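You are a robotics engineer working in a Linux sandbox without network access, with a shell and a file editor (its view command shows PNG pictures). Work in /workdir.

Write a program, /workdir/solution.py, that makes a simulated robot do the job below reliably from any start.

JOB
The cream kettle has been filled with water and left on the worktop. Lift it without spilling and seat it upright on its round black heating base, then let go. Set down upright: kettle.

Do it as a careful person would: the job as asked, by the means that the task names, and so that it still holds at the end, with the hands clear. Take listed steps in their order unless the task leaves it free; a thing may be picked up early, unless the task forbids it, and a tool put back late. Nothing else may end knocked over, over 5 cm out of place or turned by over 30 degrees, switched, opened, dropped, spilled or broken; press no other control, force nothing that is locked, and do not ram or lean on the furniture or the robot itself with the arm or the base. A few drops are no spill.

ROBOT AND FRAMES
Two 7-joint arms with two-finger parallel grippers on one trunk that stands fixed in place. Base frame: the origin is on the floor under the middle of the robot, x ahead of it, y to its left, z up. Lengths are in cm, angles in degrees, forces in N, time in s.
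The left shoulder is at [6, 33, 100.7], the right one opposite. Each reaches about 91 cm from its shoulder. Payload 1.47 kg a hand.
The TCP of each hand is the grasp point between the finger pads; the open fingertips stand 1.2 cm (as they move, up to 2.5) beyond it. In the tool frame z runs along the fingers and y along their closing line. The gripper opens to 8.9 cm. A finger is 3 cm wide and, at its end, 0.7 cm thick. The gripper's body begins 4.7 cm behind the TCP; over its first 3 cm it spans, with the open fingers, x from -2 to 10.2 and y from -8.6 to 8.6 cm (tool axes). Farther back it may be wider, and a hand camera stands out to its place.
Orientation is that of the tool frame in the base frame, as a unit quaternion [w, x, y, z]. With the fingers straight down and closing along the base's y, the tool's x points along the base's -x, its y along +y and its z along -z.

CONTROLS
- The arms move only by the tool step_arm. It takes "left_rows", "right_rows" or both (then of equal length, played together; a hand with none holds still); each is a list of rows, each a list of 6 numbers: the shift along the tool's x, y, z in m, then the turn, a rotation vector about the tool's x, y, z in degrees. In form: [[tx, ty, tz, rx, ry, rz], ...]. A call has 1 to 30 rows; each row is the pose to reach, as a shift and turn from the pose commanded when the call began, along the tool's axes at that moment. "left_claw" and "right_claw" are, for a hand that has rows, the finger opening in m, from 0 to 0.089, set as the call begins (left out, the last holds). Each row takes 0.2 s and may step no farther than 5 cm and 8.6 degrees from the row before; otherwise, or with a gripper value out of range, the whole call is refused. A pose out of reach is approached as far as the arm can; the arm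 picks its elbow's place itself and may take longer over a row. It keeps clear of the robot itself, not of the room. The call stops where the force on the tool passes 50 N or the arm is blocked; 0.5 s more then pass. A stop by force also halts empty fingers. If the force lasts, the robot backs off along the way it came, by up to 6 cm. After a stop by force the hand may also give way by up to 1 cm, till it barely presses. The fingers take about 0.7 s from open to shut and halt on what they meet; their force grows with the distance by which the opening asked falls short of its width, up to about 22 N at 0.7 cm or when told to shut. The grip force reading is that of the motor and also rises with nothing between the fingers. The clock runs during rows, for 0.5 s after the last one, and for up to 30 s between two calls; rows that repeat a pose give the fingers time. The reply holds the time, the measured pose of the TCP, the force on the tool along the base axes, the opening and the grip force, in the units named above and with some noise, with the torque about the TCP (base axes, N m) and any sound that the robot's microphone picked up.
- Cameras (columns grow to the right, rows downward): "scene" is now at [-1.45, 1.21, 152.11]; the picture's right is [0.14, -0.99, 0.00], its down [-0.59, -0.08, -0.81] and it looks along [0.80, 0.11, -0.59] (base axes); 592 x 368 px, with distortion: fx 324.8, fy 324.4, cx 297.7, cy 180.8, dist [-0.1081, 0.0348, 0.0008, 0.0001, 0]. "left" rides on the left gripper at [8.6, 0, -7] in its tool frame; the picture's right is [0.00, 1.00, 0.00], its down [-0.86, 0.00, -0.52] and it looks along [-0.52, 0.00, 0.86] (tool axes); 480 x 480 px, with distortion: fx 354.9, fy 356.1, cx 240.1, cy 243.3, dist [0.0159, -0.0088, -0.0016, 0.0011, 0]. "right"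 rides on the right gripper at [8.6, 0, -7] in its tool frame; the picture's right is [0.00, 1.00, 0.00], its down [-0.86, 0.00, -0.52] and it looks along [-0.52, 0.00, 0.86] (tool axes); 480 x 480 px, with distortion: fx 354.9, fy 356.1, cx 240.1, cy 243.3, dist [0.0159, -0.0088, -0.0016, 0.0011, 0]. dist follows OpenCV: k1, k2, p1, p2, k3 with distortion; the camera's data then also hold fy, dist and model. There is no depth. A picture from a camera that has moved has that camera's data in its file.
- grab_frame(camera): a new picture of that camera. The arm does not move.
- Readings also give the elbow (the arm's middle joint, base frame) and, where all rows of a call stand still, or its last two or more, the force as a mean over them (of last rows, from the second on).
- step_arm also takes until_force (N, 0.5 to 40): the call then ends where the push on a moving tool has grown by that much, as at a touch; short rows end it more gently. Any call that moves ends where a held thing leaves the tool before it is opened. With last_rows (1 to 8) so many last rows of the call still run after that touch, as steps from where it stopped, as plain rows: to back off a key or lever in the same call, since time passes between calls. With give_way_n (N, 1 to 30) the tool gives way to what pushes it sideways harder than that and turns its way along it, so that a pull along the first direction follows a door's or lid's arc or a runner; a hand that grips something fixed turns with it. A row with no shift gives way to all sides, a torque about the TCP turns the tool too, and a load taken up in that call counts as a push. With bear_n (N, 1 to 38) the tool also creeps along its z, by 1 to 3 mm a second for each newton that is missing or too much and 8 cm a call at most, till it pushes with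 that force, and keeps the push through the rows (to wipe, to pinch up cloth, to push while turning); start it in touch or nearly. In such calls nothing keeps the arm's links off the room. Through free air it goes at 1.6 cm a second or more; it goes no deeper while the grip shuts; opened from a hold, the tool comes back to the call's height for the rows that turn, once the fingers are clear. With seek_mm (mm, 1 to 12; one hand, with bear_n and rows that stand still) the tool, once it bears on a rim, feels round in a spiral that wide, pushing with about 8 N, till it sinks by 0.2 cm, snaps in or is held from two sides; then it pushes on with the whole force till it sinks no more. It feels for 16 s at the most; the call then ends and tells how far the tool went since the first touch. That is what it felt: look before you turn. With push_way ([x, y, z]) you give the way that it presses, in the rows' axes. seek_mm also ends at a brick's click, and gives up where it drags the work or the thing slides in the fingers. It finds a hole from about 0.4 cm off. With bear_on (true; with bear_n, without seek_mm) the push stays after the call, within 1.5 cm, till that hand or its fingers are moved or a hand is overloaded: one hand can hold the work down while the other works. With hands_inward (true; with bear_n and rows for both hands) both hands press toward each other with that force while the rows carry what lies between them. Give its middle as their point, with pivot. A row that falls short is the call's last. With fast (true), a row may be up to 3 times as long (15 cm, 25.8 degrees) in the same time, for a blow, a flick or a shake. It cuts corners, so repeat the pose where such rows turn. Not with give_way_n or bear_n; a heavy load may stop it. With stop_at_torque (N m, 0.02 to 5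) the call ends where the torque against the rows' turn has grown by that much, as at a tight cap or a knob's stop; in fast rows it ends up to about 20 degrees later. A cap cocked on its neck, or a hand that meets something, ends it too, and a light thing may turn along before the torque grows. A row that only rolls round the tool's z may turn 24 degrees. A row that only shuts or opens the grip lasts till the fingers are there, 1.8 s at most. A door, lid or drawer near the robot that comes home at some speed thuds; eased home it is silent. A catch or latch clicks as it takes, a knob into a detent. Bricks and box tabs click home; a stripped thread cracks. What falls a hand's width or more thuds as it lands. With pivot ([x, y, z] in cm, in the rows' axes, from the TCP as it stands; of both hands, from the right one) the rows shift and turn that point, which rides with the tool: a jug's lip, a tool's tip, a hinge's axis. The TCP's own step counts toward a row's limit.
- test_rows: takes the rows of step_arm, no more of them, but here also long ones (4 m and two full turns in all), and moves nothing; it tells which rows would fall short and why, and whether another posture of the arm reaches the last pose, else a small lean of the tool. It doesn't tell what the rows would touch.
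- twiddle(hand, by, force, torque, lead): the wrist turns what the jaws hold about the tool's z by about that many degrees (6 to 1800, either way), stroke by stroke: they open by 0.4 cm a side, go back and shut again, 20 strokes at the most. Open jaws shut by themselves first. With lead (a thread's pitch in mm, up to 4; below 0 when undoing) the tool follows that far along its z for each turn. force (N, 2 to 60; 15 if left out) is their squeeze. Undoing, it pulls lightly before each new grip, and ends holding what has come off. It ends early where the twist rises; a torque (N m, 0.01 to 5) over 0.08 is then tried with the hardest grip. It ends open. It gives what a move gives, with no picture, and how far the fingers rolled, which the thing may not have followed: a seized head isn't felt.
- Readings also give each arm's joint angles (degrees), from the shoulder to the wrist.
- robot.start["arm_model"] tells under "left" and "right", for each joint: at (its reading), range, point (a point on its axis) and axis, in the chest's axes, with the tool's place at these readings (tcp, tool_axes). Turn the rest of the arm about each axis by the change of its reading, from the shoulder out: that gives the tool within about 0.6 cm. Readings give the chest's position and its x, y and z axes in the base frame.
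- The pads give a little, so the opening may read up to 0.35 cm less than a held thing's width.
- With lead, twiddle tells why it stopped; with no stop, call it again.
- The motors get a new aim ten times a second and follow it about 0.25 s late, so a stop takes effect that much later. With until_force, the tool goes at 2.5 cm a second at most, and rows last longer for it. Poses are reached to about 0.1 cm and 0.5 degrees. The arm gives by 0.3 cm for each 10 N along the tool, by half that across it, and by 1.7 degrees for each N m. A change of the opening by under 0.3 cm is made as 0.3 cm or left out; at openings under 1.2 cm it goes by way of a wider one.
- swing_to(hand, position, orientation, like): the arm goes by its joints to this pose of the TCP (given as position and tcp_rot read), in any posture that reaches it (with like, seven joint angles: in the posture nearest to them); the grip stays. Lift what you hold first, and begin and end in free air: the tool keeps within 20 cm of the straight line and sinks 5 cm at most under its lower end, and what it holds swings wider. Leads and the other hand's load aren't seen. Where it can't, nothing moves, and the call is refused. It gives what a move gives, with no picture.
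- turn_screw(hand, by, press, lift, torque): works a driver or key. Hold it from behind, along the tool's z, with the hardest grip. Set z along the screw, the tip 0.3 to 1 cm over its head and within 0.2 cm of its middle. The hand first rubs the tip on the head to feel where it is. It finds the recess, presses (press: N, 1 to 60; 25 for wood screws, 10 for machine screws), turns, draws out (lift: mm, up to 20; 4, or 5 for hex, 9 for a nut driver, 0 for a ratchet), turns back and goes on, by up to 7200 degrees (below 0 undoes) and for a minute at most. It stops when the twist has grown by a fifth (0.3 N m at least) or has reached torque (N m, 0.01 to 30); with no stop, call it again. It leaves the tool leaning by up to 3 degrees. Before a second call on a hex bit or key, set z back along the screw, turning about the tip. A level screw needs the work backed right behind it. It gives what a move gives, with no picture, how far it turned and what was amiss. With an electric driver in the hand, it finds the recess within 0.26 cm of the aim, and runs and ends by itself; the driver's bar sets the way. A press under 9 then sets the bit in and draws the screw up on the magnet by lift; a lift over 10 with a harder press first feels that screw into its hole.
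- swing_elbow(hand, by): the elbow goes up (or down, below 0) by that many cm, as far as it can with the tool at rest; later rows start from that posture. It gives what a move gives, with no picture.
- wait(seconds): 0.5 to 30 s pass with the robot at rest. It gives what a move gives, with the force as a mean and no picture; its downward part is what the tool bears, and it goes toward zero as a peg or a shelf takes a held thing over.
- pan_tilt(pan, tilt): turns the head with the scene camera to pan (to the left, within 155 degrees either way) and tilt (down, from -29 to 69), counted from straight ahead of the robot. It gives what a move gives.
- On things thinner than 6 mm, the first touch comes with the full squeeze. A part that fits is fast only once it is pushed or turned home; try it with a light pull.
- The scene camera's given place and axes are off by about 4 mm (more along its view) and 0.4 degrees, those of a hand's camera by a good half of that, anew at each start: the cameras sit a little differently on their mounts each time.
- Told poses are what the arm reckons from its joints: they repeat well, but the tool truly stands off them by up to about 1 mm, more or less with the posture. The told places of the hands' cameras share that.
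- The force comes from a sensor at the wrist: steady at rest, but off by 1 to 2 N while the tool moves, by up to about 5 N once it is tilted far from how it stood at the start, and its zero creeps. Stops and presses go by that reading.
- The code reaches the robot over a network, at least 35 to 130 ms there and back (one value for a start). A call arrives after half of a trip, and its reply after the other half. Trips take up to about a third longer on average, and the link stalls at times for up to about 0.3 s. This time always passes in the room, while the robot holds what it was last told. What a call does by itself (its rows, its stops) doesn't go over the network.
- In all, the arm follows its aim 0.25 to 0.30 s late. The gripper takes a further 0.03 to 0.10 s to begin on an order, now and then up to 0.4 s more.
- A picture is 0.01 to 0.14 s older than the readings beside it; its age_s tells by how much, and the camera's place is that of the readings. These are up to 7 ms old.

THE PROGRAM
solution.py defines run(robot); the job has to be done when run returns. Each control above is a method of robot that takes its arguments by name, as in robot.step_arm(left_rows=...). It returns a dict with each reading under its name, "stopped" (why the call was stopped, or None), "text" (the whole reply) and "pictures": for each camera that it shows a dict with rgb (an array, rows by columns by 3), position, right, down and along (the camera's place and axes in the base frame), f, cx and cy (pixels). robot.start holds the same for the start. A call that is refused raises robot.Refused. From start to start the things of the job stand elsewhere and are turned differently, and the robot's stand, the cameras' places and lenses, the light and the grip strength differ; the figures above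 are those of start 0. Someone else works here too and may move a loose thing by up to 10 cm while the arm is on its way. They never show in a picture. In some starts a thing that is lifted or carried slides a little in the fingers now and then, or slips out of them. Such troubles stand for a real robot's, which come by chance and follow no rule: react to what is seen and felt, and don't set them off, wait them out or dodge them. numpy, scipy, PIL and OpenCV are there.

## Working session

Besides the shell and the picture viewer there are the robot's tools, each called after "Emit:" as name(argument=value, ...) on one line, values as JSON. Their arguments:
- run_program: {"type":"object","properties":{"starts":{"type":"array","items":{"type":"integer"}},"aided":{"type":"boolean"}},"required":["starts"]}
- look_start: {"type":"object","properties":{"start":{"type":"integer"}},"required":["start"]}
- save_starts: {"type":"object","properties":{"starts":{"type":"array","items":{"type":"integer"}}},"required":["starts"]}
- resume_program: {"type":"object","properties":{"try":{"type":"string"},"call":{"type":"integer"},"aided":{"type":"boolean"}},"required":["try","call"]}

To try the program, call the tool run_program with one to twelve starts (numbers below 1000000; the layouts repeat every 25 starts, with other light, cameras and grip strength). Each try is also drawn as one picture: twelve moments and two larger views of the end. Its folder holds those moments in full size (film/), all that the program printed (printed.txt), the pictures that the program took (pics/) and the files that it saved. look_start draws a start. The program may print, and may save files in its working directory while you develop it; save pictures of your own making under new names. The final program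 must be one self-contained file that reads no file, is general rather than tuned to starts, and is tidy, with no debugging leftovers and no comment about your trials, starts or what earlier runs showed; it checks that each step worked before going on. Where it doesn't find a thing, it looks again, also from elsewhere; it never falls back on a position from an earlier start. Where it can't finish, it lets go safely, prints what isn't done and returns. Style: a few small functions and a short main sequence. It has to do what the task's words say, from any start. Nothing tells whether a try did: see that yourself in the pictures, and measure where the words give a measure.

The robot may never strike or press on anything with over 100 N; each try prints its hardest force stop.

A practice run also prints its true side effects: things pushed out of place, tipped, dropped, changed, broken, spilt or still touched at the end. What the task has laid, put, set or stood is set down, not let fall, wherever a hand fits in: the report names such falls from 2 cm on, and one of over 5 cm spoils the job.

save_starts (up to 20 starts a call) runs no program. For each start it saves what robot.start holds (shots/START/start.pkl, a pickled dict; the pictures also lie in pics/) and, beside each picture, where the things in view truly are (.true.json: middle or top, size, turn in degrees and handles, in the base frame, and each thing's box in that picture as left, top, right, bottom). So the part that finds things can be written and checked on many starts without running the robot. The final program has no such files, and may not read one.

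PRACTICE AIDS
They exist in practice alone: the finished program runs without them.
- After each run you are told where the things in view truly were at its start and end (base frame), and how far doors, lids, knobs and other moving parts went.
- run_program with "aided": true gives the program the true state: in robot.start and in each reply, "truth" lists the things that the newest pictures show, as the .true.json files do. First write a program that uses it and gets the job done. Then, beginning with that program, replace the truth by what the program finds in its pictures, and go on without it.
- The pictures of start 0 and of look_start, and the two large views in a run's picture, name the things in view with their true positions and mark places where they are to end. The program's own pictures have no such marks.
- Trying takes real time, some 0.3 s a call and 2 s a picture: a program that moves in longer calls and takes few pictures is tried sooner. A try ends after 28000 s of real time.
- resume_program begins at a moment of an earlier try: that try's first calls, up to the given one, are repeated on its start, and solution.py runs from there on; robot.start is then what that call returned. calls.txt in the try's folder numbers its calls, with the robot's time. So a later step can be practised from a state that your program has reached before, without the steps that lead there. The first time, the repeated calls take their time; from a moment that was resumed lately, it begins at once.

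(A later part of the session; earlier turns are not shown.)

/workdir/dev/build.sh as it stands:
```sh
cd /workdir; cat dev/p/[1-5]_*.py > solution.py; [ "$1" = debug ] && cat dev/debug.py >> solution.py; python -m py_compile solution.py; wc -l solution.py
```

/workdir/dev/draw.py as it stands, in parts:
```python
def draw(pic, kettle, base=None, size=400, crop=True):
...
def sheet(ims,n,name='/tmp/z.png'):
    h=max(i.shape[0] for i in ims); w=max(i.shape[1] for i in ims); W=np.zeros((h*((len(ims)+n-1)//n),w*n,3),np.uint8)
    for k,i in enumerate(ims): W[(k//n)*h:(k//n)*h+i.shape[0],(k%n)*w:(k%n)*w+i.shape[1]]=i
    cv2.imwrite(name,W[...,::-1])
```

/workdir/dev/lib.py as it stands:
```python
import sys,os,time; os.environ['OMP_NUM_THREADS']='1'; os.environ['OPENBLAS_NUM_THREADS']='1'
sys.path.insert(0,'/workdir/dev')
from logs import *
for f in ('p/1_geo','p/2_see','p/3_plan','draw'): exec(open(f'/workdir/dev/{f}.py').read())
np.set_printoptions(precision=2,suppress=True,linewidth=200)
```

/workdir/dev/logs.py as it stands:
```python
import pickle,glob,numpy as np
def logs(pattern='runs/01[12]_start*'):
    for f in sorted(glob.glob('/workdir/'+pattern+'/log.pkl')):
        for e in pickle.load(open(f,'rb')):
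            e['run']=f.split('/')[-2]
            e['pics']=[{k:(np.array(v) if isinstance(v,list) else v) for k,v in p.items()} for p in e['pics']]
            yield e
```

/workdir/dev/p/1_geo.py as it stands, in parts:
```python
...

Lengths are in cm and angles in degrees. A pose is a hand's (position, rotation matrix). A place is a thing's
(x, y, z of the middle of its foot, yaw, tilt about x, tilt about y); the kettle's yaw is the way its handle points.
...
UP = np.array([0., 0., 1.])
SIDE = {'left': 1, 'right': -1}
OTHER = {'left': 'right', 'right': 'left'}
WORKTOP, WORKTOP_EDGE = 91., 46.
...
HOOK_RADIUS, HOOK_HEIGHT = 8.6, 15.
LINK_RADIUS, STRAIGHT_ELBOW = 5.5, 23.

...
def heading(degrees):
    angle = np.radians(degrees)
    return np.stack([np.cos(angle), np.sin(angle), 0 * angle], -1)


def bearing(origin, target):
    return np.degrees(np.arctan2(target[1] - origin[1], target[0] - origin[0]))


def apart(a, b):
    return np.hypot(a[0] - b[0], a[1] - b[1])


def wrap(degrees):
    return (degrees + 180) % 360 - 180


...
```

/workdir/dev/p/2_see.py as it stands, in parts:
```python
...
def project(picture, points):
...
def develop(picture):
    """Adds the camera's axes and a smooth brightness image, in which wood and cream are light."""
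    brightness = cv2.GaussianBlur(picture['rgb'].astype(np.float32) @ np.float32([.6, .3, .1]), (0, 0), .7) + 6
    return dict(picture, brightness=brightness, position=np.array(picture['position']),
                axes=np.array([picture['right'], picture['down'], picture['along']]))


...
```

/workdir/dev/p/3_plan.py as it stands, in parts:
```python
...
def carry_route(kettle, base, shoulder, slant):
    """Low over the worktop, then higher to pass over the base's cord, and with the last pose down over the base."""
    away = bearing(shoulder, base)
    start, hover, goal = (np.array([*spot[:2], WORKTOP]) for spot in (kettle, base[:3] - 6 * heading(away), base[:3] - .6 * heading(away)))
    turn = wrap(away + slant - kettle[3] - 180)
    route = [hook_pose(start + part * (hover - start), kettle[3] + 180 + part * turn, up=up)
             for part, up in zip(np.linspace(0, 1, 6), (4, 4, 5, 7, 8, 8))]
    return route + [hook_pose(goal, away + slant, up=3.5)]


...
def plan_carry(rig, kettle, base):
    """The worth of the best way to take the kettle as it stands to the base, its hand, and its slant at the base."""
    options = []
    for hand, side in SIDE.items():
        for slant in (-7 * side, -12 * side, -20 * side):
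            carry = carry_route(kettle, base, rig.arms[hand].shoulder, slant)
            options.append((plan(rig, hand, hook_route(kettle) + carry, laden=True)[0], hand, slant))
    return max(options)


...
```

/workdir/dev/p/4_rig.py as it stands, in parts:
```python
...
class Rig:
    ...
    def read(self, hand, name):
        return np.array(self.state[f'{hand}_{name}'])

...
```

```bash
cd /workdir; cat runs/016_start10/trace.txt | cut -c1-230; for s in 2 0 1; do echo; echo == $s; sed -n '/watch_base/,$p' runs/016_start$s/trace.txt | cut -c1-230; done
```

```text
1.6 survey/rise/shift/move left p=[26.3, 57.8, 129.9] hd=0 F=[0.5, 0.0, -0.6] load=0.6 gap=8.88 q=[-39, -12, -8, 72, -2, 121, 131] fk=0.05 
3.2 survey/rise/shift/move right p=[31.4, -14.9, 129.9] hd=0 F=[0.0, -0.2, 0.0] load=0.0 gap=8.88 q=[45, -14, -7, 73, -2, 121, -142] fk=0.02 
8.6 survey/swing left p=[40.0, 58.0, 128.0] hd=-51 F=[-0.8, 0.2, -0.3] load=0.3 gap=8.88 q=[-51, 2, -21, 95, 77, 122, -103] fk=0.09 
11.0 survey/swing right p=[40.0, -38.0, 128.0] hd=51 F=[2.8, -3.0, 0.6] load=-0.6 gap=8.88 q=[-39, -35, -11, 130, 75, 97, -96] fk=0.06 
   SEE survey/locate k [62.1, 21.7, 91.0, 185.3, -0.0, -0.1] b [98.0, 4.9, 90.9] sup [0.91, 0.98] off [-35.9, 16.74, 0.09]
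   TRUE k [62.1, 21.2, 91.0, -175.0, 0.0, 0.0] b [98.2, 4.6, 91.0] off [-36.11, 16.64, 0.0]
   PLAN (np.float64(-5.008187440940835), 'left', -12)
   TURN ('left', np.int64(-75))
28.4 turn_handle/swing left p=[45.3, 22.2, 127.3] hd=-12 F=[-0.2, 0.2, -0.1] load=0.1 gap=8.88 q=[-37, -37, 29, 103, 27, 80, 2] fk=0.04 
30.2 turn_handle/move left p=[48.4, 21.6, 116.4] hd=-11 F=[-0.1, 0.0, 0.0] load=0.0 gap=6.0 q=[-36, -39, 36, 122, 31, 63, -1] fk=0.08 
   SEE turn_handle/confirm/locate k [62.2, 21.5, 91.0, 185.3, -0.0, -0.1] b [98.0, 4.7, 90.9] sup [0.9, 0.93] off [-35.87, 16.72, 0.14]
   TRUE k [62.1, 21.2, 91.0, -175.0, 0.0, 0.0] b [98.2, 4.6, 91.0] off [-36.11, 16.62, 0.0]
35.9 turn_handle/move left p=[52.4, 20.5, 109.4] hd=-11 F=[0.1, 0.4, -0.2] load=0.2 gap=6.0 q=[-38, -32, 44, 127, 31, 49, 0] fk=0.05 
38.1 turn_handle/grip left p=[52.4, 20.5, 109.5] hd=-11 F=[0.2, -0.2, -0.2] load=0.2 gap=2.44 q=[-38, -32, 44, 127, 32, 49, 0] fk=0.03 
45.4 turn_handle/move left p=[58.3, 30.4, 109.3] hd=-12 F=[0.4, 0.3, 0.0] load=0.0 gap=2.56 q=[-27, -14, 25, 120, 17, 44, -80] fk=0.08 
46.2 turn_handle/move left p=[58.7, 30.7, 109.3] hd=-12 F=[0.3, -0.4, -1.3] load=1.3 gap=2.56 q=[-26, -13, 25, 120, 17, 44, -83] fk=0.07 
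48.7 turn_handle/let_go/grip left p=[58.7, 30.7, 109.5] hd=-11 F=[0.0, 0.0, -0.2] load=0.2 gap=6.04 q=[-26, -14, 25, 120, 17, 43, -84] fk=0.04 
50.3 turn_handle/let_go/shift/move left p=[54.3, 31.6, 117.3] hd=-11 F=[0.5, 0.0, -0.4] load=0.4 gap=6.04 q=[-28, -22, 21, 115, 20, 58, -86] fk=0.05 
52.0 survey/rise/shift/move left p=[44.7, 31.9, 130.0] hd=-11 F=[0.1, -0.2, -0.2] load=0.2 gap=6.04 q=[-27, -31, 14, 100, 20, 82, -85] fk=0.07 
54.4 survey/swing left p=[40.0, 58.0, 128.0] hd=-51 F=[-0.9, 0.1, -0.4] load=0.4 gap=6.04 q=[-12, 4, -63, 95, 79, 124, -104] fk=0.06 
   SEE survey/locate k [61.5, 22.1, 91.0, 105.7, 0.1, -0.1] b [98.0, 5.0, 91.0] sup [0.88, 0.97] off [-36.55, 17.08, 0.08]
   TRUE k [61.6, 21.9, 91.0, 106.0, 0.0, 0.0] b [98.2, 4.6, 91.0] off [-36.63, 17.31, 0.0]
   PLAN (np.float64(0.890396326066948), 'left', -12)
60.5 fetch/swing left p=[55.9, 42.0, 127.1] hd=-74 F=[-0.7, 0.2, -0.7] load=0.7 gap=6.04 q=[-4, 19, -45, 91, 100, 125, -103] fk=0.04 
   SEE fetch/confirm/locate k [61.5, 22.2, 91.0, 105.7, 0.1, -0.1] b [98.0, 5.0, 90.9] sup [0.93, 0.93] off [-36.53, 17.13, 0.1]
   TRUE k [61.5, 21.9, 91.0, 106.0, 0.0, 0.0] b [98.2, 4.6, 91.0] off [-36.66, 17.3, 0.0]
65.4 fetch/move left p=[56.4, 39.9, 114.0] hd=-74 F=[-1.0, 0.0, -0.7] load=0.7 gap=6.04 q=[-1, 24, -45, 103, 95, 125, -122] fk=0.05 
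69.2 fetch/move left p=[56.8, 39.1, 106.1] hd=-74 F=[-0.9, 0.4, -0.3] load=0.3 gap=6.04 q=[-1, 32, -44, 106, 94, 126, -132] fk=0.10 
   SEE fetch/confirm/locate k [61.5, 22.1, 91.0, 105.7, 0.2, 0.0] b [98.0, 5.0, 90.9] sup [0.88, 0.93] off [-36.53, 17.11, 0.08]
   TRUE k [61.5, 21.9, 91.0, 106.0, 0.0, 0.0] b [98.2, 4.6, 91.0] off [-36.66, 17.3, 0.0]
74.6 fetch/hook/move left p=[58.6, 32.2, 106.0] hd=-74 F=[-1.3, -0.1, -1.0] load=0.7 gap=6.04 q=[7, 27, -42, 112, 97, 118, -132] fk=0.03 
78.1 fetch/hook/move left p=[59.3, 30.1, 106.0] hd=-74 F=[-1.0, 0.1, -0.9] load=0.6 gap=6.04 q=[10, 26, -41, 112, 98, 115, -132] fk=0.09 stopped in row 15 (left hand): the force on the tool changed by as muc
78.8 fetch/hook/shift/move left p=[59.2, 30.3, 106.0] hd=-74 F=[-1.1, 0.2, -0.6] load=0.3 gap=6.04 q=[9, 26, -41, 112, 98, 115, -132] fk=0.05 
80.8 fetch/hook/grip left p=[59.2, 30.2, 105.9] hd=-74 F=[-0.6, -2.2, -0.6] load=0.3 gap=1.32 q=[9, 26, -41, 112, 98, 115, -132] fk=0.03 
82.5 fetch/carry/move left p=[59.3, 30.3, 110.0] hd=-74 F=[-1.0, 0.0, -13.4] load=13.1 gap=1.28 q=[10, 21, -41, 112, 97, 113, -128] fk=0.06 
84.7 fetch/carry/move left p=[64.0, 26.6, 110.2] hd=-65 F=[-1.2, 0.1, -14.7] load=14.4 gap=1.28 q=[16, 19, -38, 114, 106, 98, -127] fk=0.07 
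86.8 fetch/carry/move left p=[69.1, 23.0, 111.0] hd=-56 F=[-1.0, 0.1, -14.4] load=14.1 gap=1.24 q=[21, 18, -35, 112, 116, 82, -128] fk=0.04 
88.9 fetch/carry/move left p=[74.1, 19.2, 113.0] hd=-47 F=[-1.0, 0.3, -14.3] load=14.0 gap=1.24 q=[28, 20, -34, 106, 126, 67, -128] fk=0.07 
90.4 fetch/carry/move left p=[79.4, 15.0, 114.0] hd=-38 F=[-0.5, 0.0, -13.9] load=13.6 gap=1.24 q=[32, 26, -31, 94, 138, 51, -131] fk=0.15 
92.7 fetch/carry/move left p=[84.8, 11.0, 114.2] hd=-29 F=[-0.6, 0.2, -13.6] load=13.3 gap=1.24 q=[34, 38, -30, 75, 151, 35, -135] fk=0.06 
95.4 fetch/carry/watch_base/move right p=[72.3, -23.0, 118.0] hd=48 F=[3.0, -4.0, 0.7] load=-0.7 gap=8.88 q=[-20, 10, 18, 102, 99, 50, -114] fk=0.09 
   SEE fetch/carry/watch_base k [92.1, 7.1, 99.4, 150.1, 0.3, 0.9] b [98.2, 5.0, 91.0] sup [0.82, 0.83] off [-6.09, 2.05, 8.36]
   TRUE k [92.0, 7.3, 99.1, 151.0, 1.4, 1.4] b [98.2, 4.6, 91.0] off [-6.2, 2.68, 8.11]
98.5 fetch/carry/shift/move left p=[91.0, 9.0, 108.1] hd=-29 F=[-0.2, 1.5, -12.8] load=12.5 gap=1.24 q=[27, 60, -29, 48, 152, 29, -128] fk=0.15 
101.4 fetch/seat/set_down/shift/move left p=[90.9, 9.0, 107.4] hd=-29 F=[-1.3, 1.6, -6.8] load=6.5 gap=1.24 q=[27, 60, -28, 50, 157, 32, -134] fk=0.09 stopped in row 12 (left hand): the force on the tool changed by as muc
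102.2 fetch/seat/set_down/shift/move left p=[90.9, 8.9, 107.4] hd=-29 F=[-1.1, 2.5, -3.0] load=2.7 gap=1.24 q=[27, 60, -28, 50, 157, 33, -133] fk=0.12 
   SEE fetch/seat/locate k [98.5, 4.7, 92.8, 151.0, -0.1, 0.0] b [98.2, 4.8, 91.0] sup [0.92, 0.74] off [0.22, -0.06, 1.76]
   TRUE k [98.5, 4.8, 92.6, 151.0, 0.0, 0.0] b [98.3, 4.6, 91.0] off [0.22, 0.22, 1.6]
108.0 fetch/let_go/grip left p=[90.9, 8.9, 106.7] hd=-29 F=[-0.8, 0.2, -0.2] load=-0.1 gap=5.96 q=[27, 60, -28, 50, 156, 32, -133] fk=0.08 
109.8 fetch/let_go/shift/move left p=[83.0, 13.2, 105.4] hd=-29 F=[-0.5, 0.4, -0.4] load=0.1 gap=5.96 q=[33, 39, -29, 88, 158, 48, -145] fk=0.07 
112.5 fetch/rise/shift/move left p=[67.7, 17.1, 130.0] hd=-29 F=[-0.8, 0.5, -0.3] load=0.0 gap=5.96 q=[41, -5, -27, 103, 134, 21, -137] fk=0.02 
   SEE locate k [98.4, 4.8, 92.7, 150.8, -0.1, -0.1] b [98.2, 4.8, 91.0] sup [0.95, 0.97] off [0.28, 0.05, 1.69]
   TRUE k [98.5, 4.8, 92.6, 151.0, 0.0, 0.0] b [98.4, 4.6, 91.0] off [0.12, 0.22, 1.6]

== 2
98.0 fetch/carry/watch_base/move right p=[71.3, -26.9, 118.1] hd=45 F=[-1.5, 1.5, 0.6] load=-0.6 gap=8.87 q=[-30, 8, 24, 105, 99, 51, -115] fk=0.09 
   SEE fetch/carry/watch_base k [92.8, 1.6, 99.1, 147.5, 0.0, 0.4] b [98.3, -0.3, 91.0] sup [0.84, 0.92] off [-5.47, 1.87, 8.1]
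   TRUE k [92.6, 1.9, 99.0, 148.0, 0.6, 0.7] b [98.2, -0.4, 91.0] off [-5.63, 2.32, 7.98]
101.0 fetch/carry/shift/move left p=[91.1, 4.5, 108.9] hd=-32 F=[0.0, 3.0, -10.4] load=11.8 gap=1.23 q=[26, 67, -27, 33, 147, 24, -122] fk=0.09 
103.8 fetch/seat/set_down/shift/move left p=[90.9, 4.4, 108.0] hd=-32 F=[-0.1, 3.3, -6.7] load=8.1 gap=1.23 q=[26, 66, -25, 38, 153, 28, -130] fk=0.05 stopped in row 11 (left hand): the force on the tool changed by as muc
104.6 fetch/seat/set_down/shift/move left p=[90.9, 4.4, 107.9] hd=-32 F=[-1.9, 4.1, -3.0] load=4.4 gap=1.23 q=[26, 66, -25, 36, 152, 27, -130] fk=0.11 
105.5 fetch/seat/set_down/shift/move left p=[90.9, 4.4, 107.9] hd=-32 F=[-2.5, 4.0, -2.2] load=3.6 gap=1.23 q=[26, 66, -25, 37, 153, 27, -130] fk=0.06 
106.3 fetch/seat/set_down/shift/move left p=[90.9, 4.4, 107.8] hd=-32 F=[-2.9, 4.3, -0.9] load=2.3 gap=1.23 q=[26, 66, -25, 37, 153, 28, -131] fk=0.02 
   SEE fetch/seat/locate k [98.7, -0.4, 93.2, 147.9, -0.4, -1.1] b [98.4, -0.7, 91.0] sup [0.89, 0.84] off [0.38, 0.27, 2.18]
   TRUE k [98.7, -0.2, 93.2, 148.0, 0.1, -1.6] b [98.3, -0.6, 91.0] off [0.35, 0.42, 2.19]
111.8 fetch/let_go/grip left p=[90.7, 4.5, 108.4] hd=-32 F=[-1.9, 4.4, 1.5] load=-0.1 gap=6.0 q=[26, 65, -25, 39, 154, 29, -133] fk=0.05 
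114.7 fetch/let_go/shift/move left p=[83.4, 9.2, 105.4] hd=-32 F=[0.9, 2.7, 0.8] load=0.6 gap=6.0 q=[31, 41, -24, 83, 156, 46, -145] fk=0.10 
117.3 fetch/rise/shift/move left p=[67.9, 13.9, 130.0] hd=-32 F=[0.8, 2.4, 0.7] load=0.7 gap=6.0 q=[38, -2, -22, 101, 133, 22, -134] fk=0.07 
   SEE locate k [98.6, -0.4, 93.2, 148.4, -1.7, -4.7] b [98.5, -0.6, 91.0] sup [0.87, 0.92] off [0.12, 0.22, 2.24]
   TRUE k [98.4, -0.4, 93.2, 148.0, -1.6, -4.9] b [98.4, -0.7, 91.0] off [-0.0, 0.34, 2.18]

== 0
101.0 fetch/carry/watch_base/move right p=[72.2, -26.2, 118.1] hd=45 F=[-0.5, -2.5, 0.6] load=-0.6 gap=8.88 q=[-30, 10, 25, 103, 98, 50, -114] fk=0.10 
   SEE fetch/carry/watch_base k [93.3, 2.0, 99.2, 148.3, 0.0, 0.8] b [98.9, 0.4, 91.0] sup [0.82, 0.92] off [-5.61, 1.55, 8.24]
   TRUE k [93.4, 2.8, 99.0, 149.0, 1.5, 0.6] b [98.8, 0.8, 91.0] off [-5.41, 2.02, 8.02]
104.6 fetch/carry/shift/move left p=[91.9, 5.4, 108.4] hd=-31 F=[-0.1, 2.1, -9.8] load=9.3 gap=1.25 q=[26, 76, -46, 23, 157, 23, -112] fk=0.11 
106.8 fetch/seat/set_down/shift/move left p=[91.8, 5.4, 108.0] hd=-31 F=[1.2, 1.8, -6.4] load=5.9 gap=1.25 q=[22, 79, -37, 16, 153, 20, -116] fk=0.04 stopped in row 8 (left hand): the force on the tool changed by as much
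107.6 fetch/seat/set_down/shift/move left p=[91.8, 5.4, 108.0] hd=-31 F=[1.0, 3.5, -3.1] load=2.6 gap=1.25 q=[22, 79, -37, 15, 152, 20, -115] fk=0.12 
   SEE fetch/seat/locate k [99.5, 0.2, 93.2, 148.7, -0.8, 0.3] b [98.4, 0.7, 91.1] sup [0.86, 0.84] off [1.09, -0.43, 2.13]
   TRUE k [99.2, 0.7, 93.3, 149.0, 0.0, 0.0] b [98.8, 0.8, 91.0] off [0.4, -0.07, 2.3]
113.5 fetch/let_go/grip left p=[91.8, 5.4, 108.1] hd=-31 F=[0.3, 1.3, 0.8] load=-1.3 gap=6.01 q=[22, 79, -37, 15, 152, 20, -115] fk=0.03 
116.7 fetch/let_go/shift/move left p=[84.2, 10.1, 106.5] hd=-31 F=[-0.1, 1.9, 0.3] load=-0.8 gap=6.01 q=[6, 39, 9, 79, 149, 38, -159] fk=0.08 
119.5 survey/rise/shift/move left p=[68.4, 14.7, 130.0] hd=-31 F=[0.1, 1.6, 0.3] load=-0.8 gap=6.01 q=[4, -2, 10, 101, 133, 23, -134] fk=0.04 
121.5 survey/rise/shift/move right p=[58.9, -27.6, 130.0] hd=45 F=[0.4, -2.4, 0.4] load=-0.4 gap=8.88 q=[-34, -19, 17, 116, 94, 63, -96] fk=0.04 
124.3 survey/swing left p=[40.0, 58.0, 128.0] hd=-51 F=[-0.4, 1.6, -0.2] load=-0.3 gap=6.01 q=[-74, 2, 2, 96, 76, 120, -103] fk=0.03 
125.8 survey/swing right p=[40.0, -38.0, 128.0] hd=50 F=[0.0, -2.7, -0.2] load=0.2 gap=8.88 q=[-32, -36, -15, 130, 73, 93, -96] fk=0.07 
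   SEE survey/locate k [98.9, 0.5, 93.4, 145.0, -0.7, 0.0] b [99.1, 0.6, 91.0] sup [0.97, 0.92] off [-0.15, -0.1, 2.41]
   TRUE k [98.7, 1.0, 93.3, 146.0, 0.0, 0.0] b [98.8, 0.8, 91.0] off [-0.08, 0.23, 2.3]

== 1
88.5 fetch/carry/watch_base/move left p=[70.9, 22.3, 118.1] hd=-49 F=[-0.7, -0.7, -1.1] load=0.4 gap=6.01 q=[14, 8, -20, 105, 102, 56, -113] fk=0.06 
   SEE fetch/carry/watch_base k [91.0, -7.6, 99.1, 216.2, -0.3, -0.5] b [96.8, -6.3, 91.0] sup [0.83, 0.77] off [-5.82, -1.28, 8.07]
   TRUE k [90.6, -7.8, 99.2, -144.0, 0.0, 0.0] b [96.3, -6.3, 91.6] off [-5.72, -1.53, 7.6]
91.4 fetch/carry/shift/move right p=[89.5, -11.7, 109.3] hd=37 F=[0.1, 0.0, -14.3] load=14.3 gap=1.27 q=[-2, 54, 26, 55, 118, 26, -141] fk=0.09 
94.1 fetch/seat/set_down/shift/move right p=[89.4, -11.7, 108.0] hd=37 F=[-0.8, -0.5, -5.9] load=5.9 gap=1.27 q=[-3, 54, 27, 56, 120, 29, -144] fk=0.09 stopped in row 11 (right hand): the force on the tool changed by as mu
95.0 fetch/seat/set_down/shift/move right p=[89.6, -11.7, 107.9] hd=37 F=[-1.8, -1.1, -6.1] load=6.1 gap=1.27 q=[-3, 55, 27, 56, 121, 29, -145] fk=0.07 
95.8 fetch/seat/set_down/shift/move right p=[89.5, -11.8, 107.8] hd=37 F=[-2.3, -1.6, -2.6] load=2.6 gap=1.27 q=[-4, 55, 27, 56, 121, 30, -145] fk=0.06 
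   SEE fetch/seat/locate k [97.1, -6.2, 93.0, 216.1, 0.7, -1.5] b [96.7, -5.9, 91.1] sup [0.83, 0.92] off [0.42, -0.33, 1.92]
   TRUE k [96.8, -6.3, 93.2, -144.0, 1.4, -1.5] b [96.6, -6.0, 91.7] off [0.22, -0.32, 1.51]
101.5 fetch/let_go/grip right p=[89.4, -11.7, 107.4] hd=37 F=[-0.2, -0.2, -0.3] load=0.3 gap=6.04 q=[-3, 55, 26, 57, 120, 29, -145] fk=0.15 
103.1 fetch/let_go/shift/move right p=[82.3, -17.0, 106.0] hd=37 F=[0.1, -0.1, -0.2] load=0.2 gap=6.04 q=[-17, 38, 30, 87, 130, 41, -155] fk=0.05 
105.8 fetch/rise/shift/move right p=[67.1, -20.1, 130.1] hd=37 F=[-0.1, -0.4, -0.8] load=0.8 gap=6.04 q=[-26, -7, 29, 108, 119, 39, -118] fk=0.06 
   SEE locate k [97.2, -6.4, 92.8, 215.5, 3.5, 2.6] b [97.0, -6.1, 91.0] sup [0.93, 0.92] off [0.22, -0.34, 1.76]
   TRUE k [97.0, -6.5, 93.2, -145.0, 4.0, 2.3] b [96.7, -6.1, 91.7] off [0.31, -0.42, 1.46]
```

```bash
cd /workdir; cat > dev/ends.py <<'EOF'
import sys; sys.path.insert(0,'/workdir/dev')
from lib import *
ims=[]
for d in sys.argv[1:]:
    L=list(logs('runs/'+d)); e=[x for x in L if 'survey' not in x['tag']] or L; e=e[-1]; k,b,s=e['found']
    P=[develop(p) for p in e['pics']]; p=min(P[1:],key=lambda p:abs(abs(wrap(bearing(k,p['position'])-k[3]))-80)+apart(k,p['position']))
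    im=draw(p,k,b,400) if os.environ.get('DOTS') else None
    if im is None:
        c=project(p,k[:3]+10*UP)[::-1]; w=17*p['f']/np.linalg.norm(p['position']-k[:3]-10*UP); z=200/w
        im=cv2.warpAffine((255*(p['rgb']/255.)**.6).astype(np.uint8),np.array([[z,0,200-c[0]*z],[0,z,200-c[1]*z]]),(400,400),flags=cv2.INTER_CUBIC)
    cv2.putText(im,d,(5,20),0,.6,(0,255,0),2); ims.append(im)
sheet(ims,min(4,len(ims)))
EOF
python dev/ends.py 016_start10 016_start2 016_start0 016_start1
```

```text
(no output)
```

View /tmp/z.png

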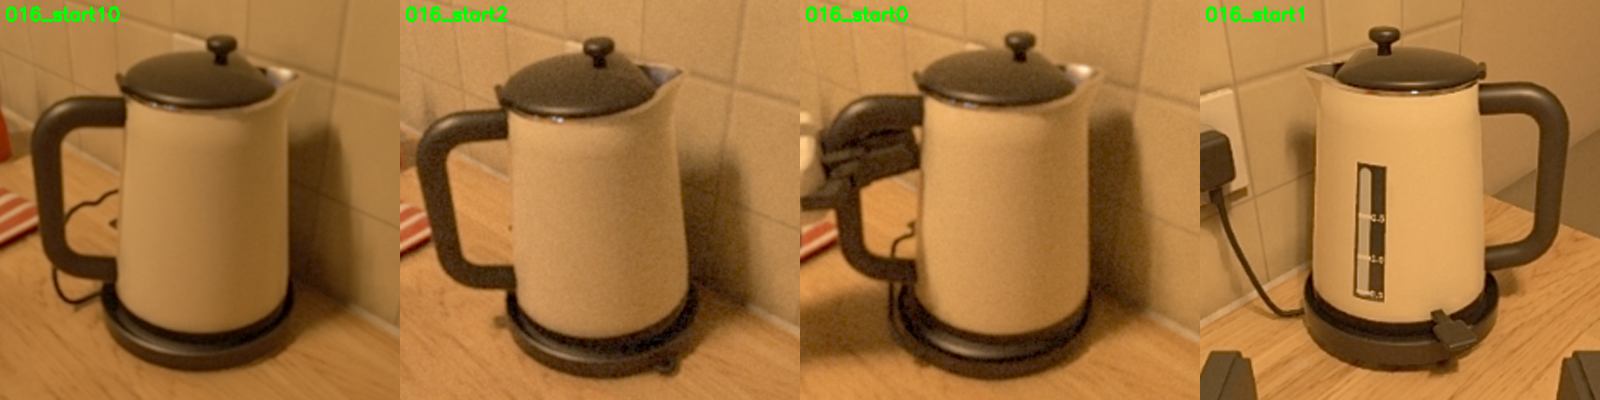

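```bash
cd /workdir; python - <<'EOF'
s=open('dev/p/1_geo.py').read()
s=s.replace("LINK_RADIUS, STRAIGHT_ELBOW = 5.5, 23.","LINK_RADIUS, LEAST_BEND, KETTLE_REACH = 5.5, 30., 97.3")
open('dev/p/1_geo.py','w').write(s)
s=open('dev/p/3_plan.py').read()
s=s.replace("STRAIGHT_ELBOW","LEAST_BEND")
s=s.replace('''    away = bearing(shoulder, base)
    start, hover, goal = (np.array([*spot[:2], WORKTOP]) for spot in (kettle, base[:3] - 6 * heading(away), base[:3] - .6 * heading(away)))
    turn = wrap(away + slant - kettle[3] - 180)
''','''    away, start = bearing(shoulder, base), np.array([*kettle[:2], WORKTOP])
    goal = np.array([*shoulder[:2], WORKTOP]) + min(apart(shoulder, base), KETTLE_REACH) * heading(away)
    hover, turn = goal - 5.5 * heading(away), wrap(away + slant - kettle[3] - 180)
''')
s=s.replace('''    options = []
    for hand, side in SIDE.items():
        for slant in (-7 * side, -12 * side, -20 * side):
''','''    beyond = {hand: max(apart(arm.shoulder, base) - KETTLE_REACH, 0) for hand, arm in rig.arms.items()}
    options = []
    for hand in (hand for hand in SIDE if beyond[hand] < beyond[OTHER[hand]] + .8):
        for slant in -SIDE[hand] * np.array([7, 12, 20]):
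''')
open('dev/p/3_plan.py','w').write(s)
EOF
sh dev/build.sh debug
```

```text
674 solution.py
```

Emit:
run_program(starts=[36,37,38,39,40,41,42,43,44], aided=true)

```text
start 36: the program ran to its end; ended at 154 s after 84 calls; force stops 0; side effects: none; picture: runs/017_start36/film.png
truly, at the start (base frame, cm): kettle middle [62.3, 14.8, 100.8], turned -47.0 degrees; kettle base middle [98.1, -0.4, 92.1], turned -88.0 degrees; kettle switch middle [56.8, 6.5, 93.2], turned to -0.0 degrees (shut 0.0, open 14.0); kettle lid middle [60.5, 16.9, 110.9], turned to -0.0 degrees (shut 0.0, open 82.0)
truly, at the end (base frame, cm): kettle middle [95.3, -2.0, 102.4], turned -149.0 degrees; kettle base middle [98.1, -0.4, 92.1], turned -88.0 degrees; folded tea towel middle [88.0, 28.0, 91.8], turned -84.0 degrees; kettle switch middle [88.3, 5.1, 94.8], turned to 0.0 degrees (shut 0.0, open 14.0); washing-up liquid middle [99.0, 43.0, 102.2], turned -75.0 degrees; kettle lid middle [97.7, -0.6, 112.5], turned to -0.0 degrees (shut 0.0, open 82.0); kettle base plug middle [107.8, 10.0, 107.0], turned -90.0 degrees
truly, parts that move: kettle switch turns from 0 (shut) to 14 (open) degrees: -0 at the start, -0 to -0 on the way, 0 at the end; kettle lid turns from 0 (shut) to 82 (open) degrees: -0 at the start, -0 to -0 on the way, -0 at the end
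Setback: the kettle does not hang fast.
Done: the kettle stands on its base.

start 37: the program ran to its end; ended at 66 s after 42 calls; force stops 0; side effects: none; picture: runs/017_start37/film.png
truly, at the start (base frame, cm): kettle middle [59.1, 23.6, 100.8], turned -116.0 degrees; kettle base middle [98.2, -0.4, 92.1], turned -133.0 degrees; kettle lid middle [60.4, 26.1, 110.9], turned to -0.0 degrees (shut 0.0, open 82.0); kettle switch middle [49.4, 25.7, 93.2], turned to -0.0 degrees (shut 0.0, open 14.0)
truly, at the end (base frame, cm): kettle middle [95.5, -1.8, 102.4], turned -149.0 degrees; kettle base middle [98.2, -0.4, 92.1], turned -133.0 degrees; folded tea towel middle [88.0, 28.0, 91.8], turned -84.0 degrees; kettle switch middle [88.5, 5.2, 94.8], turned to 0.0 degrees (shut 0.0, open 14.0); washing-up liquid middle [99.0, 43.0, 102.2], turned -75.0 degrees; kettle lid middle [98.0, -0.4, 112.5], turned to -0.0 degrees (shut 0.0, open 82.0); kettle base plug middle [107.8, 10.0, 107.0], turned -90.0 degrees
truly, parts that move: kettle lid turns from 0 (shut) to 82 (open) degrees: -0 at the start, -0 to -0 on the way, -0 at the end; kettle switch turns from 0 (shut) to 14 (open) degrees: -0 at the start, -0 to -0 on the way, 0 at the end
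Done: the kettle stands on its base.

start 38: the program ran to its end; ended at 110 s after 58 calls; force stops 0; side effects: none; picture: runs/017_start38/film.png
truly, at the start (base frame, cm): kettle middle [61.8, 27.0, 100.8], turned 87.0 degrees; kettle base middle [86.2, -8.2, 92.1], turned -55.0 degrees; kettle lid middle [61.6, 24.2, 110.9], turned to -0.0 degrees (shut 0.0, open 82.0)
truly, at the end (base frame, cm): kettle middle [84.0, -6.2, 102.4], turned 141.0 degrees; kettle base middle [86.2, -8.2, 92.1], turned -55.0 degrees; kettle lid middle [86.1, -8.0, 112.5], turned to -0.0 degrees (shut 0.0, open 82.0)
truly, parts that move: kettle lid turns from 0 (shut) to 82 (open) degrees: -0 at the start, -0 to -0 on the way, -0 at the end; kettle switch turns from 0 (shut) to 14 (open) degrees: -0 at the start, -0 to -0 on the way, 0 at the end
Done: the kettle stands on its base.

start 39: the program ran to its end; ended at 109 s after 58 calls; force stops 0; side effects: none; picture: runs/017_start39/film.png
truly, at the start (base frame, cm): kettle middle [59.0, 29.9, 100.8], turned 58.0 degrees; kettle base middle [98.2, 4.6, 92.1], turned -64.0 degrees; kettle lid middle [57.4, 27.5, 110.9], turned to -0.0 degrees (shut 0.0, open 82.0)
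truly, at the end (base frame, cm): kettle middle [95.5, 6.0, 102.4], turned 151.0 degrees; kettle base middle [98.2, 4.6, 92.1], turned -63.0 degrees; kettle lid middle [97.9, 4.6, 112.5], turned to -0.0 degrees (shut 0.0, open 82.0)
truly, parts that move: kettle lid turns from 0 (shut) to 82 (open) degrees: -0 at the start, -0 to -0 on the way, -0 at the end; kettle switch turns from 0 (shut) to 14 (open) degrees: -0 at the start, -0 to -0 on the way, 0 at the end
Done: the kettle stands on its base.

start 40: the program ran to its end; ended at 110 s after 61 calls; force stops 0; side effects: none; picture: runs/017_start40/film.png
truly, at the start (base frame, cm): kettle middle [57.2, 35.8, 100.8], turned -145.0 degrees; kettle base middle [98.2, 4.6, 92.1], turned 32.0 degrees; kettle lid middle [59.5, 37.4, 110.9], turned to -0.0 degrees (shut 0.0, open 82.0); kettle switch middle [49.7, 42.3, 93.2], turned to -0.0 degrees (shut 0.0, open 14.0)
truly, at the end (base frame, cm): kettle middle [95.6, 6.2, 102.4], turned 151.0 degrees; kettle base middle [98.2, 4.6, 92.1], turned 32.0 degrees; kettle lid middle [98.0, 4.8, 112.5], turned to -0.0 degrees (shut 0.0, open 82.0); kettle base cord middle [97.3, 16.7, 96.7]
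truly, parts that move: kettle lid turns from 0 (shut) to 82 (open) degrees: -0 at the start, -0 to -0 on the way, -0 at the end; kettle switch turns from 0 (shut) to 14 (open) degrees: -0 at the start, -0 to -0 on the way, 0 at the end
Done: the kettle stands on its base.

start 41: the program ran to its end; ended at 73 s after 44 calls; force stops 0; side effects: none; picture: runs/017_start41/film.png
truly, at the start (base frame, cm): kettle middle [57.8, 25.5, 100.8], turned -119.0 degrees; kettle base middle [98.2, -0.4, 92.1], turned 162.0 degrees
truly, at the end (base frame, cm): kettle middle [94.7, -1.5, 102.8], turned -148.0 degrees; kettle base middle [98.2, -0.4, 92.1], turned 162.0 degrees; folded tea towel middle [88.0, 28.0, 91.8], turned -84.0 degrees; kettle switch middle [88.2, 5.2, 94.5], turned to 0.0 degrees (shut 0.0, open 14.0); kettle lid middle [96.3, 0.2, 113.0], turned to -0.0 degrees (shut 0.0, open 82.0); washing-up liquid middle [99.0, 43.0, 102.2], turned -75.0 degrees; kettle base plug middle [107.8, 10.0, 107.0], turned -90.0 degrees
truly, parts that move: kettle lid turns from 0 (shut) to 82 (open) degrees: -0 at the start, -0 to -0 on the way, -0 at the end; kettle switch turns from 0 (shut) to 14 (open) degrees: -0 at the start, -0 to -0 on the way, 0 at the end
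Done: the kettle stands on its base.

start 42: the program ran to its end; ended at 163 s after 90 calls; force stops 0; side effects: none; picture: runs/017_start42/film.png
truly, at the start (base frame, cm): kettle middle [62.1, 3.7, 100.8], turned 13.0 degrees; kettle base middle [88.0, -12.9, 92.1], turned -4.0 degrees; kettle lid middle [59.3, 3.1, 110.9], turned to -0.0 degrees (shut 0.0, open 82.0)
truly, at the end (base frame, cm): kettle middle [85.9, -10.7, 102.4], turned 139.0 degrees; kettle base middle [88.0, -12.9, 92.1], turned -4.0 degrees; kettle lid middle [88.0, -12.6, 112.5], turned to -0.0 degrees (shut 0.0, open 82.0)
truly, parts that move: kettle lid turns from 0 (shut) to 82 (open) degrees: -0 at the start, -0 to -0 on the way, -0 at the end; kettle switch turns from 0 (shut) to 14 (open) degrees: -0 at the start, -0 to -0 on the way, 0 at the end
Setback: the kettle does not hang fast.
Done: the kettle stands on its base.

start 43: the program ran to its end; ended at 102 s after 58 calls; force stops 0; side effects: none; picture: runs/017_start43/film.png
truly, at the start (base frame, cm): kettle middle [58.3, 13.8, 100.8], turned -66.0 degrees; kettle base middle [98.2, -5.4, 92.1], turned -124.0 degrees; kettle lid middle [57.2, 16.4, 110.9], turned to -0.0 degrees (shut 0.0, open 82.0); kettle switch middle [50.5, 7.7, 93.2], turned to -0.0 degrees (shut 0.0, open 14.0)
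truly, at the end (base frame, cm): kettle middle [95.8, -6.9, 102.4], turned -151.0 degrees; kettle base middle [98.2, -5.4, 92.1], turned -124.0 degrees; folded tea towel middle [88.0, 23.0, 91.8], turned -84.0 degrees; washing-up liquid middle [99.0, 38.0, 102.2], turned -75.0 degrees; kettle switch middle [89.1, 0.4, 94.8], turned to 0.0 degrees (shut 0.0, open 14.0); kettle lid middle [98.3, -5.6, 112.5], turned to -0.0 degrees (shut 0.0, open 82.0); kettle base plug middle [107.8, 5.0, 107.0], turned -90.0 degrees
truly, parts that move: kettle lid turns from 0 (shut) to 82 (open) degrees: -0 at the start, -0 to -0 on the way, -0 at the end; kettle switch turns from 0 (shut) to 14 (open) degrees: -0 at the start, -0 to -0 on the way, 0 at the end
Done: the kettle stands on its base.

start 44: the program ran to its end; ended at 66 s after 42 calls; force stops 0; side effects: none; picture: runs/017_start44/film.png
truly, at the start (base frame, cm): kettle middle [63.4, 8.7, 100.8], turned -92.0 degrees; kettle base middle [98.2, -5.4, 92.1], turned 26.0 degrees; kettle lid middle [63.5, 11.5, 110.9], turned to -0.0 degrees (shut 0.0, open 82.0); kettle switch middle [53.7, 6.6, 93.2], turned to -0.0 degrees (shut 0.0, open 14.0)
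truly, at the end (base frame, cm): kettle middle [95.3, -6.7, 102.4], turned -151.0 degrees; kettle base middle [98.2, -5.4, 92.1], turned 26.0 degrees; folded tea towel middle [88.0, 23.0, 91.8], turned -84.0 degrees; washing-up liquid middle [99.0, 38.0, 102.2], turned -75.0 degrees; kettle switch middle [88.5, 0.6, 94.8], turned to 0.0 degrees (shut 0.0, open 14.0); kettle base cord middle [97.9, 7.4, 96.4]; kettle lid middle [97.7, -5.4, 112.5], turned to -0.0 degrees (shut 0.0, open 82.0); kettle base plug middle [107.8, 5.0, 107.0], turned -90.0 degrees
truly, parts that move: kettle lid turns from 0 (shut) to 82 (open) degrees: -0 at the start, -0 to -0 on the way, -0 at the end; kettle switch turns from 0 (shut) to 14 (open) degrees: -0 at the start, -0 to -0 on the way, 0 at the end
Done: the kettle stands on its base.
```

```bash
cd /workdir; for s in 36 42; do echo == $s; grep -B12 -A14 FAILED runs/017_start$s/trace.txt | cut -c1-250; done; grep -h -E "PLAN|TURN" runs/017_start*/trace.txt
```

```text
== 36
   SEE fetch/confirm/locate k [57.9, 16.5, 91.0, 283.0, -0.1, -0.1] b [98.2, -0.5, 91.0] sup [0.9, 0.97] off [-40.3, 16.98, -0.03]
   TRUE k [58.0, 16.3, 91.0, -77.0, 0.0, 0.0] b [98.1, -0.4, 91.0] off [-40.06, 16.66, 0.0]
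61.2 fetch/move right p=[62.0, -1.6, 114.0] hd=103 F=[0.8, 0.2, -0.1] load=0.1 gap=6.0 q=[27, 38, -31, 81, 108, 111, -112] fk=0.08 
65.0 fetch/move right p=[61.9, -0.7, 105.9] hd=103 F=[0.5, 0.4, 0.2] load=-0.2 gap=6.0 q=[26, 43, -29, 84, 107, 111, -121] fk=0.02 
   SEE fetch/confirm/locate k [57.9, 16.5, 91.0, 283.0, -0.2, -0.1] b [98.2, -0.5, 91.0] sup [0.86, 0.97] off [-40.33, 16.95, -0.04]
   TRUE k [58.0, 16.3, 91.0, -77.0, 0.0, 0.0] b [98.1, -0.4, 91.0] off [-40.06, 16.66, 0.0]
70.4 fetch/hook/move right p=[60.3, 6.2, 106.0] hd=103 F=[0.5, 0.1, 0.0] load=0.2 gap=6.0 q=[33, 42, -28, 85, 110, 104, -121] fk=0.03 
73.4 fetch/hook/move right p=[59.9, 7.9, 106.0] hd=103 F=[0.6, 0.4, 0.1] load=0.1 gap=6.0 q=[34, 42, -27, 85, 110, 102, -121] fk=0.07 stopped in row 12 (right hand): the force on the tool changed by as mu
74.2 fetch/hook/shift/move right p=[60.0, 7.7, 106.0] hd=103 F=[0.2, 0.5, 0.3] load=-0.1 gap=6.0 q=[34, 42, -27, 85, 110, 102, -121] fk=0.07 
76.9 fetch/hook/grip right p=[59.9, 7.7, 106.0] hd=103 F=[-0.1, 2.4, 0.3] load=-0.1 gap=1.32 q=[34, 42, -27, 85, 110, 102, -121] fk=0.05 
79.6 fetch/carry/move right p=[59.9, 7.7, 110.2] hd=103 F=[0.5, 0.5, -13.7] load=13.9 gap=1.32 q=[34, 38, -26, 84, 110, 101, -118] fk=0.03 
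81.5 fetch/carry/move right p=[64.7, 3.9, 109.9] hd=89 F=[0.3, 0.8, -13.7] load=13.9 gap=1.64 q=[34, 34, -28, 90, 113, 91, -120] fk=0.07 
   FAILED the kettle does not hang fast
83.1 fetch/carry/move right p=[60.0, 7.6, 110.0] hd=103 F=[0.4, 0.1, -14.2] load=14.4 gap=1.64 q=[34, 39, -26, 84, 110, 102, -119] fk=0.03 
87.6 fetch/let_go/set_down/shift/move right p=[60.0, 7.6, 105.6] hd=103 F=[1.0, 0.9, -6.3] load=6.5 gap=1.28 q=[32, 42, -25, 85, 110, 102, -123] fk=0.05 stopped in row 19 (right hand): the force on the tool changed by as mu
88.3 fetch/let_go/set_down/shift/move right p=[59.9, 7.6, 105.6] hd=103 F=[2.5, -0.9, -1.0] load=1.2 gap=1.28 q=[33, 42, -25, 85, 110, 102, -123] fk=0.04 
91.8 fetch/let_go/grip right p=[59.9, 7.6, 105.4] hd=103 F=[0.7, 0.4, 0.2] load=0.0 gap=6.0 q=[32, 42, -25, 85, 109, 102, -123] fk=0.10 
93.4 fetch/let_go/shift/move right p=[61.9, -1.1, 104.0] hd=103 F=[0.5, 0.4, 0.3] load=-0.1 gap=6.0 q=[24, 44, -26, 84, 105, 111, -124] fk=0.10 
96.0 survey/rise/shift/move right p=[50.7, -7.5, 129.9] hd=103 F=[0.4, 0.3, -0.1] load=0.3 gap=6.0 q=[27, 6, -30, 98, 96, 107, -103] fk=0.04 
97.7 survey/swing right p=[40.0, -38.0, 128.0] hd=51 F=[0.2, 0.6, 0.1] load=0.1 gap=6.0 q=[-18, -39, -23, 130, 68, 85, -93] fk=0.05 
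   SEE survey/locate k [57.8, 16.5, 91.0, 284.0, -0.1, -0.1] b [98.0, -0.3, 91.0] sup [0.87, 0.97] off [-40.17, 16.79, -0.04]
   TRUE k [58.1, 16.1, 91.0, -77.0, 0.0, 0.0] b [98.1, -0.4, 91.0] off [-40.03, 16.53, 0.0]
   PLAN (np.float64(0.7054769268447004), 'right', np.int64(12))
103.8 fetch/swing right p=[62.8, -3.5, 127.0] hd=104 F=[0.6, 0.3, 0.1] load=0.1 gap=6.0 q=[18, 35, -25, 65, 108, 109, -96] fk=0.09 
   SEE fetch/confirm/locate k [57.9, 16.3, 91.0, 283.4, -0.1, -0.1] b [98.2, -0.5, 91.0] sup [0.9, 0.98] off [-40.25, 16.85, -0.03]
   TRUE k [58.1, 16.1, 91.0, -77.0, 0.0, 0.0] b [98.1, -0.4, 91.0] off [-40.01, 16.51, 0.0]
107.7 fetch/move right p=[62.2, -1.8, 114.0] hd=104 F=[0.5, 0.6, 0.2] load=0.0 gap=6.0 q=[22, 38, -25, 79, 105, 109, -113] fk=0.03 
== 42
   SEE fetch/confirm/locate k [57.9, 2.5, 91.0, 89.0, 0.1, -0.1] b [88.1, -12.7, 91.0] sup [0.88, 0.97] off [-30.2, 15.15, -0.05]
   TRUE k [57.8, 2.6, 91.0, 89.0, 0.0, 0.0] b [88.0, -12.9, 91.0] off [-30.17, 15.5, 0.0]
73.1 fetch/hook/move left p=[58.1, 13.0, 106.0] hd=-91 F=[-0.5, 0.7, -2.1] load=0.2 gap=5.99 q=[19, 26, -30, 109, 98, 109, -131] fk=0.05 
76.1 fetch/hook/move left p=[58.1, 11.2, 106.0] hd=-91 F=[-0.4, 0.4, -2.1] load=0.2 gap=5.99 q=[21, 26, -29, 109, 99, 107, -131] fk=0.01 stopped in row 12 (left hand): the force on the tool changed by as muc
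76.9 fetch/hook/shift/move left p=[58.1, 11.4, 106.0] hd=-91 F=[-0.2, 0.5, -2.0] load=0.1 gap=5.99 q=[20, 26, -29, 109, 99, 108, -131] fk=0.04 
78.7 fetch/hook/grip left p=[58.1, 11.4, 105.8] hd=-91 F=[-1.6, -1.1, -2.4] load=0.5 gap=1.27 q=[20, 26, -29, 109, 99, 108, -131] fk=0.08 
80.8 fetch/carry/move left p=[58.2, 11.5, 109.9] hd=-91 F=[-0.6, 0.7, -16.2] load=14.3 gap=1.51 q=[21, 21, -29, 108, 97, 105, -126] fk=0.04 
82.0 fetch/carry/move left p=[61.6, 8.7, 110.1] hd=-80 F=[-0.9, 0.4, -15.5] load=13.6 gap=1.59 q=[24, 20, -27, 111, 108, 93, -127] fk=0.04 
84.0 fetch/carry/move left p=[65.4, 5.8, 111.3] hd=-71 F=[-0.3, 0.2, -16.1] load=14.2 gap=1.59 q=[28, 19, -24, 109, 115, 79, -128] fk=0.05 
85.2 fetch/carry/move left p=[69.0, 2.5, 112.8] hd=-61 F=[0.0, 0.3, -16.4] load=14.5 gap=1.59 q=[33, 19, -22, 104, 125, 64, -130] fk=0.02 
86.8 fetch/carry/move left p=[73.1, -0.7, 113.9] hd=-51 F=[0.1, 0.3, -16.2] load=14.3 gap=1.59 q=[39, 24, -23, 95, 137, 49, -134] fk=0.06 
88.1 fetch/carry/move left p=[77.0, -4.3, 114.0] hd=-41 F=[0.7, 1.2, -16.4] load=14.5 gap=1.65 q=[42, 34, -23, 80, 150, 36, -140] fk=0.03 
   FAILED the kettle does not hang fast
92.1 fetch/carry/move left p=[58.2, 11.4, 110.3] hd=-91 F=[-0.4, 0.6, -15.8] load=13.9 gap=1.65 q=[20, 22, -28, 107, 98, 106, -128] fk=0.01 
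95.9 fetch/let_go/set_down/shift/move left p=[58.2, 11.4, 106.4] hd=-91 F=[-0.4, 0.2, -14.9] load=13.0 gap=1.57 q=[18, 26, -27, 109, 100, 108, -131] fk=0.08 stopped in row 16 (left hand): the force on the tool changed by as muc
96.7 fetch/let_go/set_down/shift/move left p=[58.2, 11.5, 106.0] hd=-91 F=[0.2, 1.5, -9.5] load=7.6 gap=1.57 q=[18, 27, -26, 109, 100, 109, -132] fk=0.07 
97.5 fetch/let_go/set_down/shift/move left p=[58.2, 11.4, 105.6] hd=-91 F=[-0.7, 1.4, -7.4] load=5.5 gap=1.51 q=[17, 28, -26, 109, 101, 110, -132] fk=0.05 
98.2 fetch/let_go/set_down/shift/move left p=[58.2, 11.5, 105.4] hd=-91 F=[0.2, 3.0, -3.8] load=1.9 gap=1.51 q=[17, 28, -26, 109, 101, 110, -133] fk=0.03 
101.3 fetch/let_go/grip left p=[58.2, 11.6, 105.1] hd=-91 F=[-0.4, 0.7, -2.1] load=0.2 gap=6.05 q=[17, 28, -26, 109, 99, 109, -133] fk=0.06 
102.9 fetch/let_go/shift/move left p=[58.3, 20.4, 103.6] hd=-91 F=[-0.5, 0.5, -2.2] load=0.3 gap=6.05 q=[8, 33, -28, 104, 94, 119, -134] fk=0.03 
105.5 survey/rise/shift/move left p=[47.9, 22.8, 130.1] hd=-91 F=[-0.2, 0.8, -2.6] load=0.7 gap=6.05 q=[8, -5, -29, 110, 90, 113, -104] fk=0.03 
107.4 survey/swing left p=[40.0, 58.0, 128.0] hd=-51 F=[-0.1, 0.0, -2.1] load=0.2 gap=6.05 q=[-41, 2, -31, 95, 77, 122, -104] fk=0.08 
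   SEE survey/locate k [56.6, 2.6, 91.0, 81.0, -0.0, -0.1] b [88.3, -12.7, 91.0] sup [0.89, 0.93] off [-31.65, 15.29, -0.05]
   TRUE k [56.5, 2.7, 91.0, 81.0, 0.0, 0.0] b [88.0, -12.9, 91.0] off [-31.54, 15.63, 0.0]
   PLAN (np.float64(0.981093852936241), 'left', np.int64(-12))
113.3 fetch/swing left p=[59.9, 22.9, 127.0] hd=-99 F=[-0.5, 0.7, -2.1] load=0.2 gap=6.05 q=[6, 29, -34, 76, 106, 127, -98] fk=0.04 
   SEE fetch/confirm/locate k [56.6, 2.6, 91.0, 81.4, 0.0, -0.2] b [88.1, -12.6, 91.1] sup [0.93, 0.93] off [-31.58, 15.3, -0.09]
   PLAN (-inf, 'right', np.int64(20))
   TURN ('left', np.int64(-45))
   PLAN (np.float64(0.6823179921985616), 'right', np.int64(12))
   PLAN (np.float64(0.7054769268447004), 'right', np.int64(12))
   PLAN (np.float64(0.6975469424622163), 'right', np.int64(12))
   PLAN (-inf, 'right', np.int64(20))
   TURN ('left', np.int64(30))
   PLAN (np.float64(0.9921835845423085), 'left', np.int64(-12))
   PLAN (-inf, 'left', np.int64(-7))
   TURN ('left', np.int64(60))
   PLAN (np.float64(0.8337055848863317), 'left', np.int64(-12))
   PLAN (np.float64(-15.017319750827458), 'left', np.int64(-7))
   TURN ('left', np.int64(-90))
   PLAN (np.float64(0.7684281513039611), 'left', np.int64(-12))
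   PLAN (np.float64(0.5024678723474613), 'right', np.int64(12))
   PLAN (-inf, 'right', np.int64(20))
   TURN ('left', np.int64(90))
   PLAN (np.float64(0.9860750472185245), 'left', np.int64(-12))
   PLAN (np.float64(0.981093852936241), 'left', np.int64(-12))
   PLAN (-inf, 'right', np.int64(20))
   TURN ('left', np.int64(-30))
   PLAN (np.float64(0.8062903334220723), 'right', np.int64(12))
   PLAN (np.float64(0.7800266239482933), 'right', np.int64(12))
```

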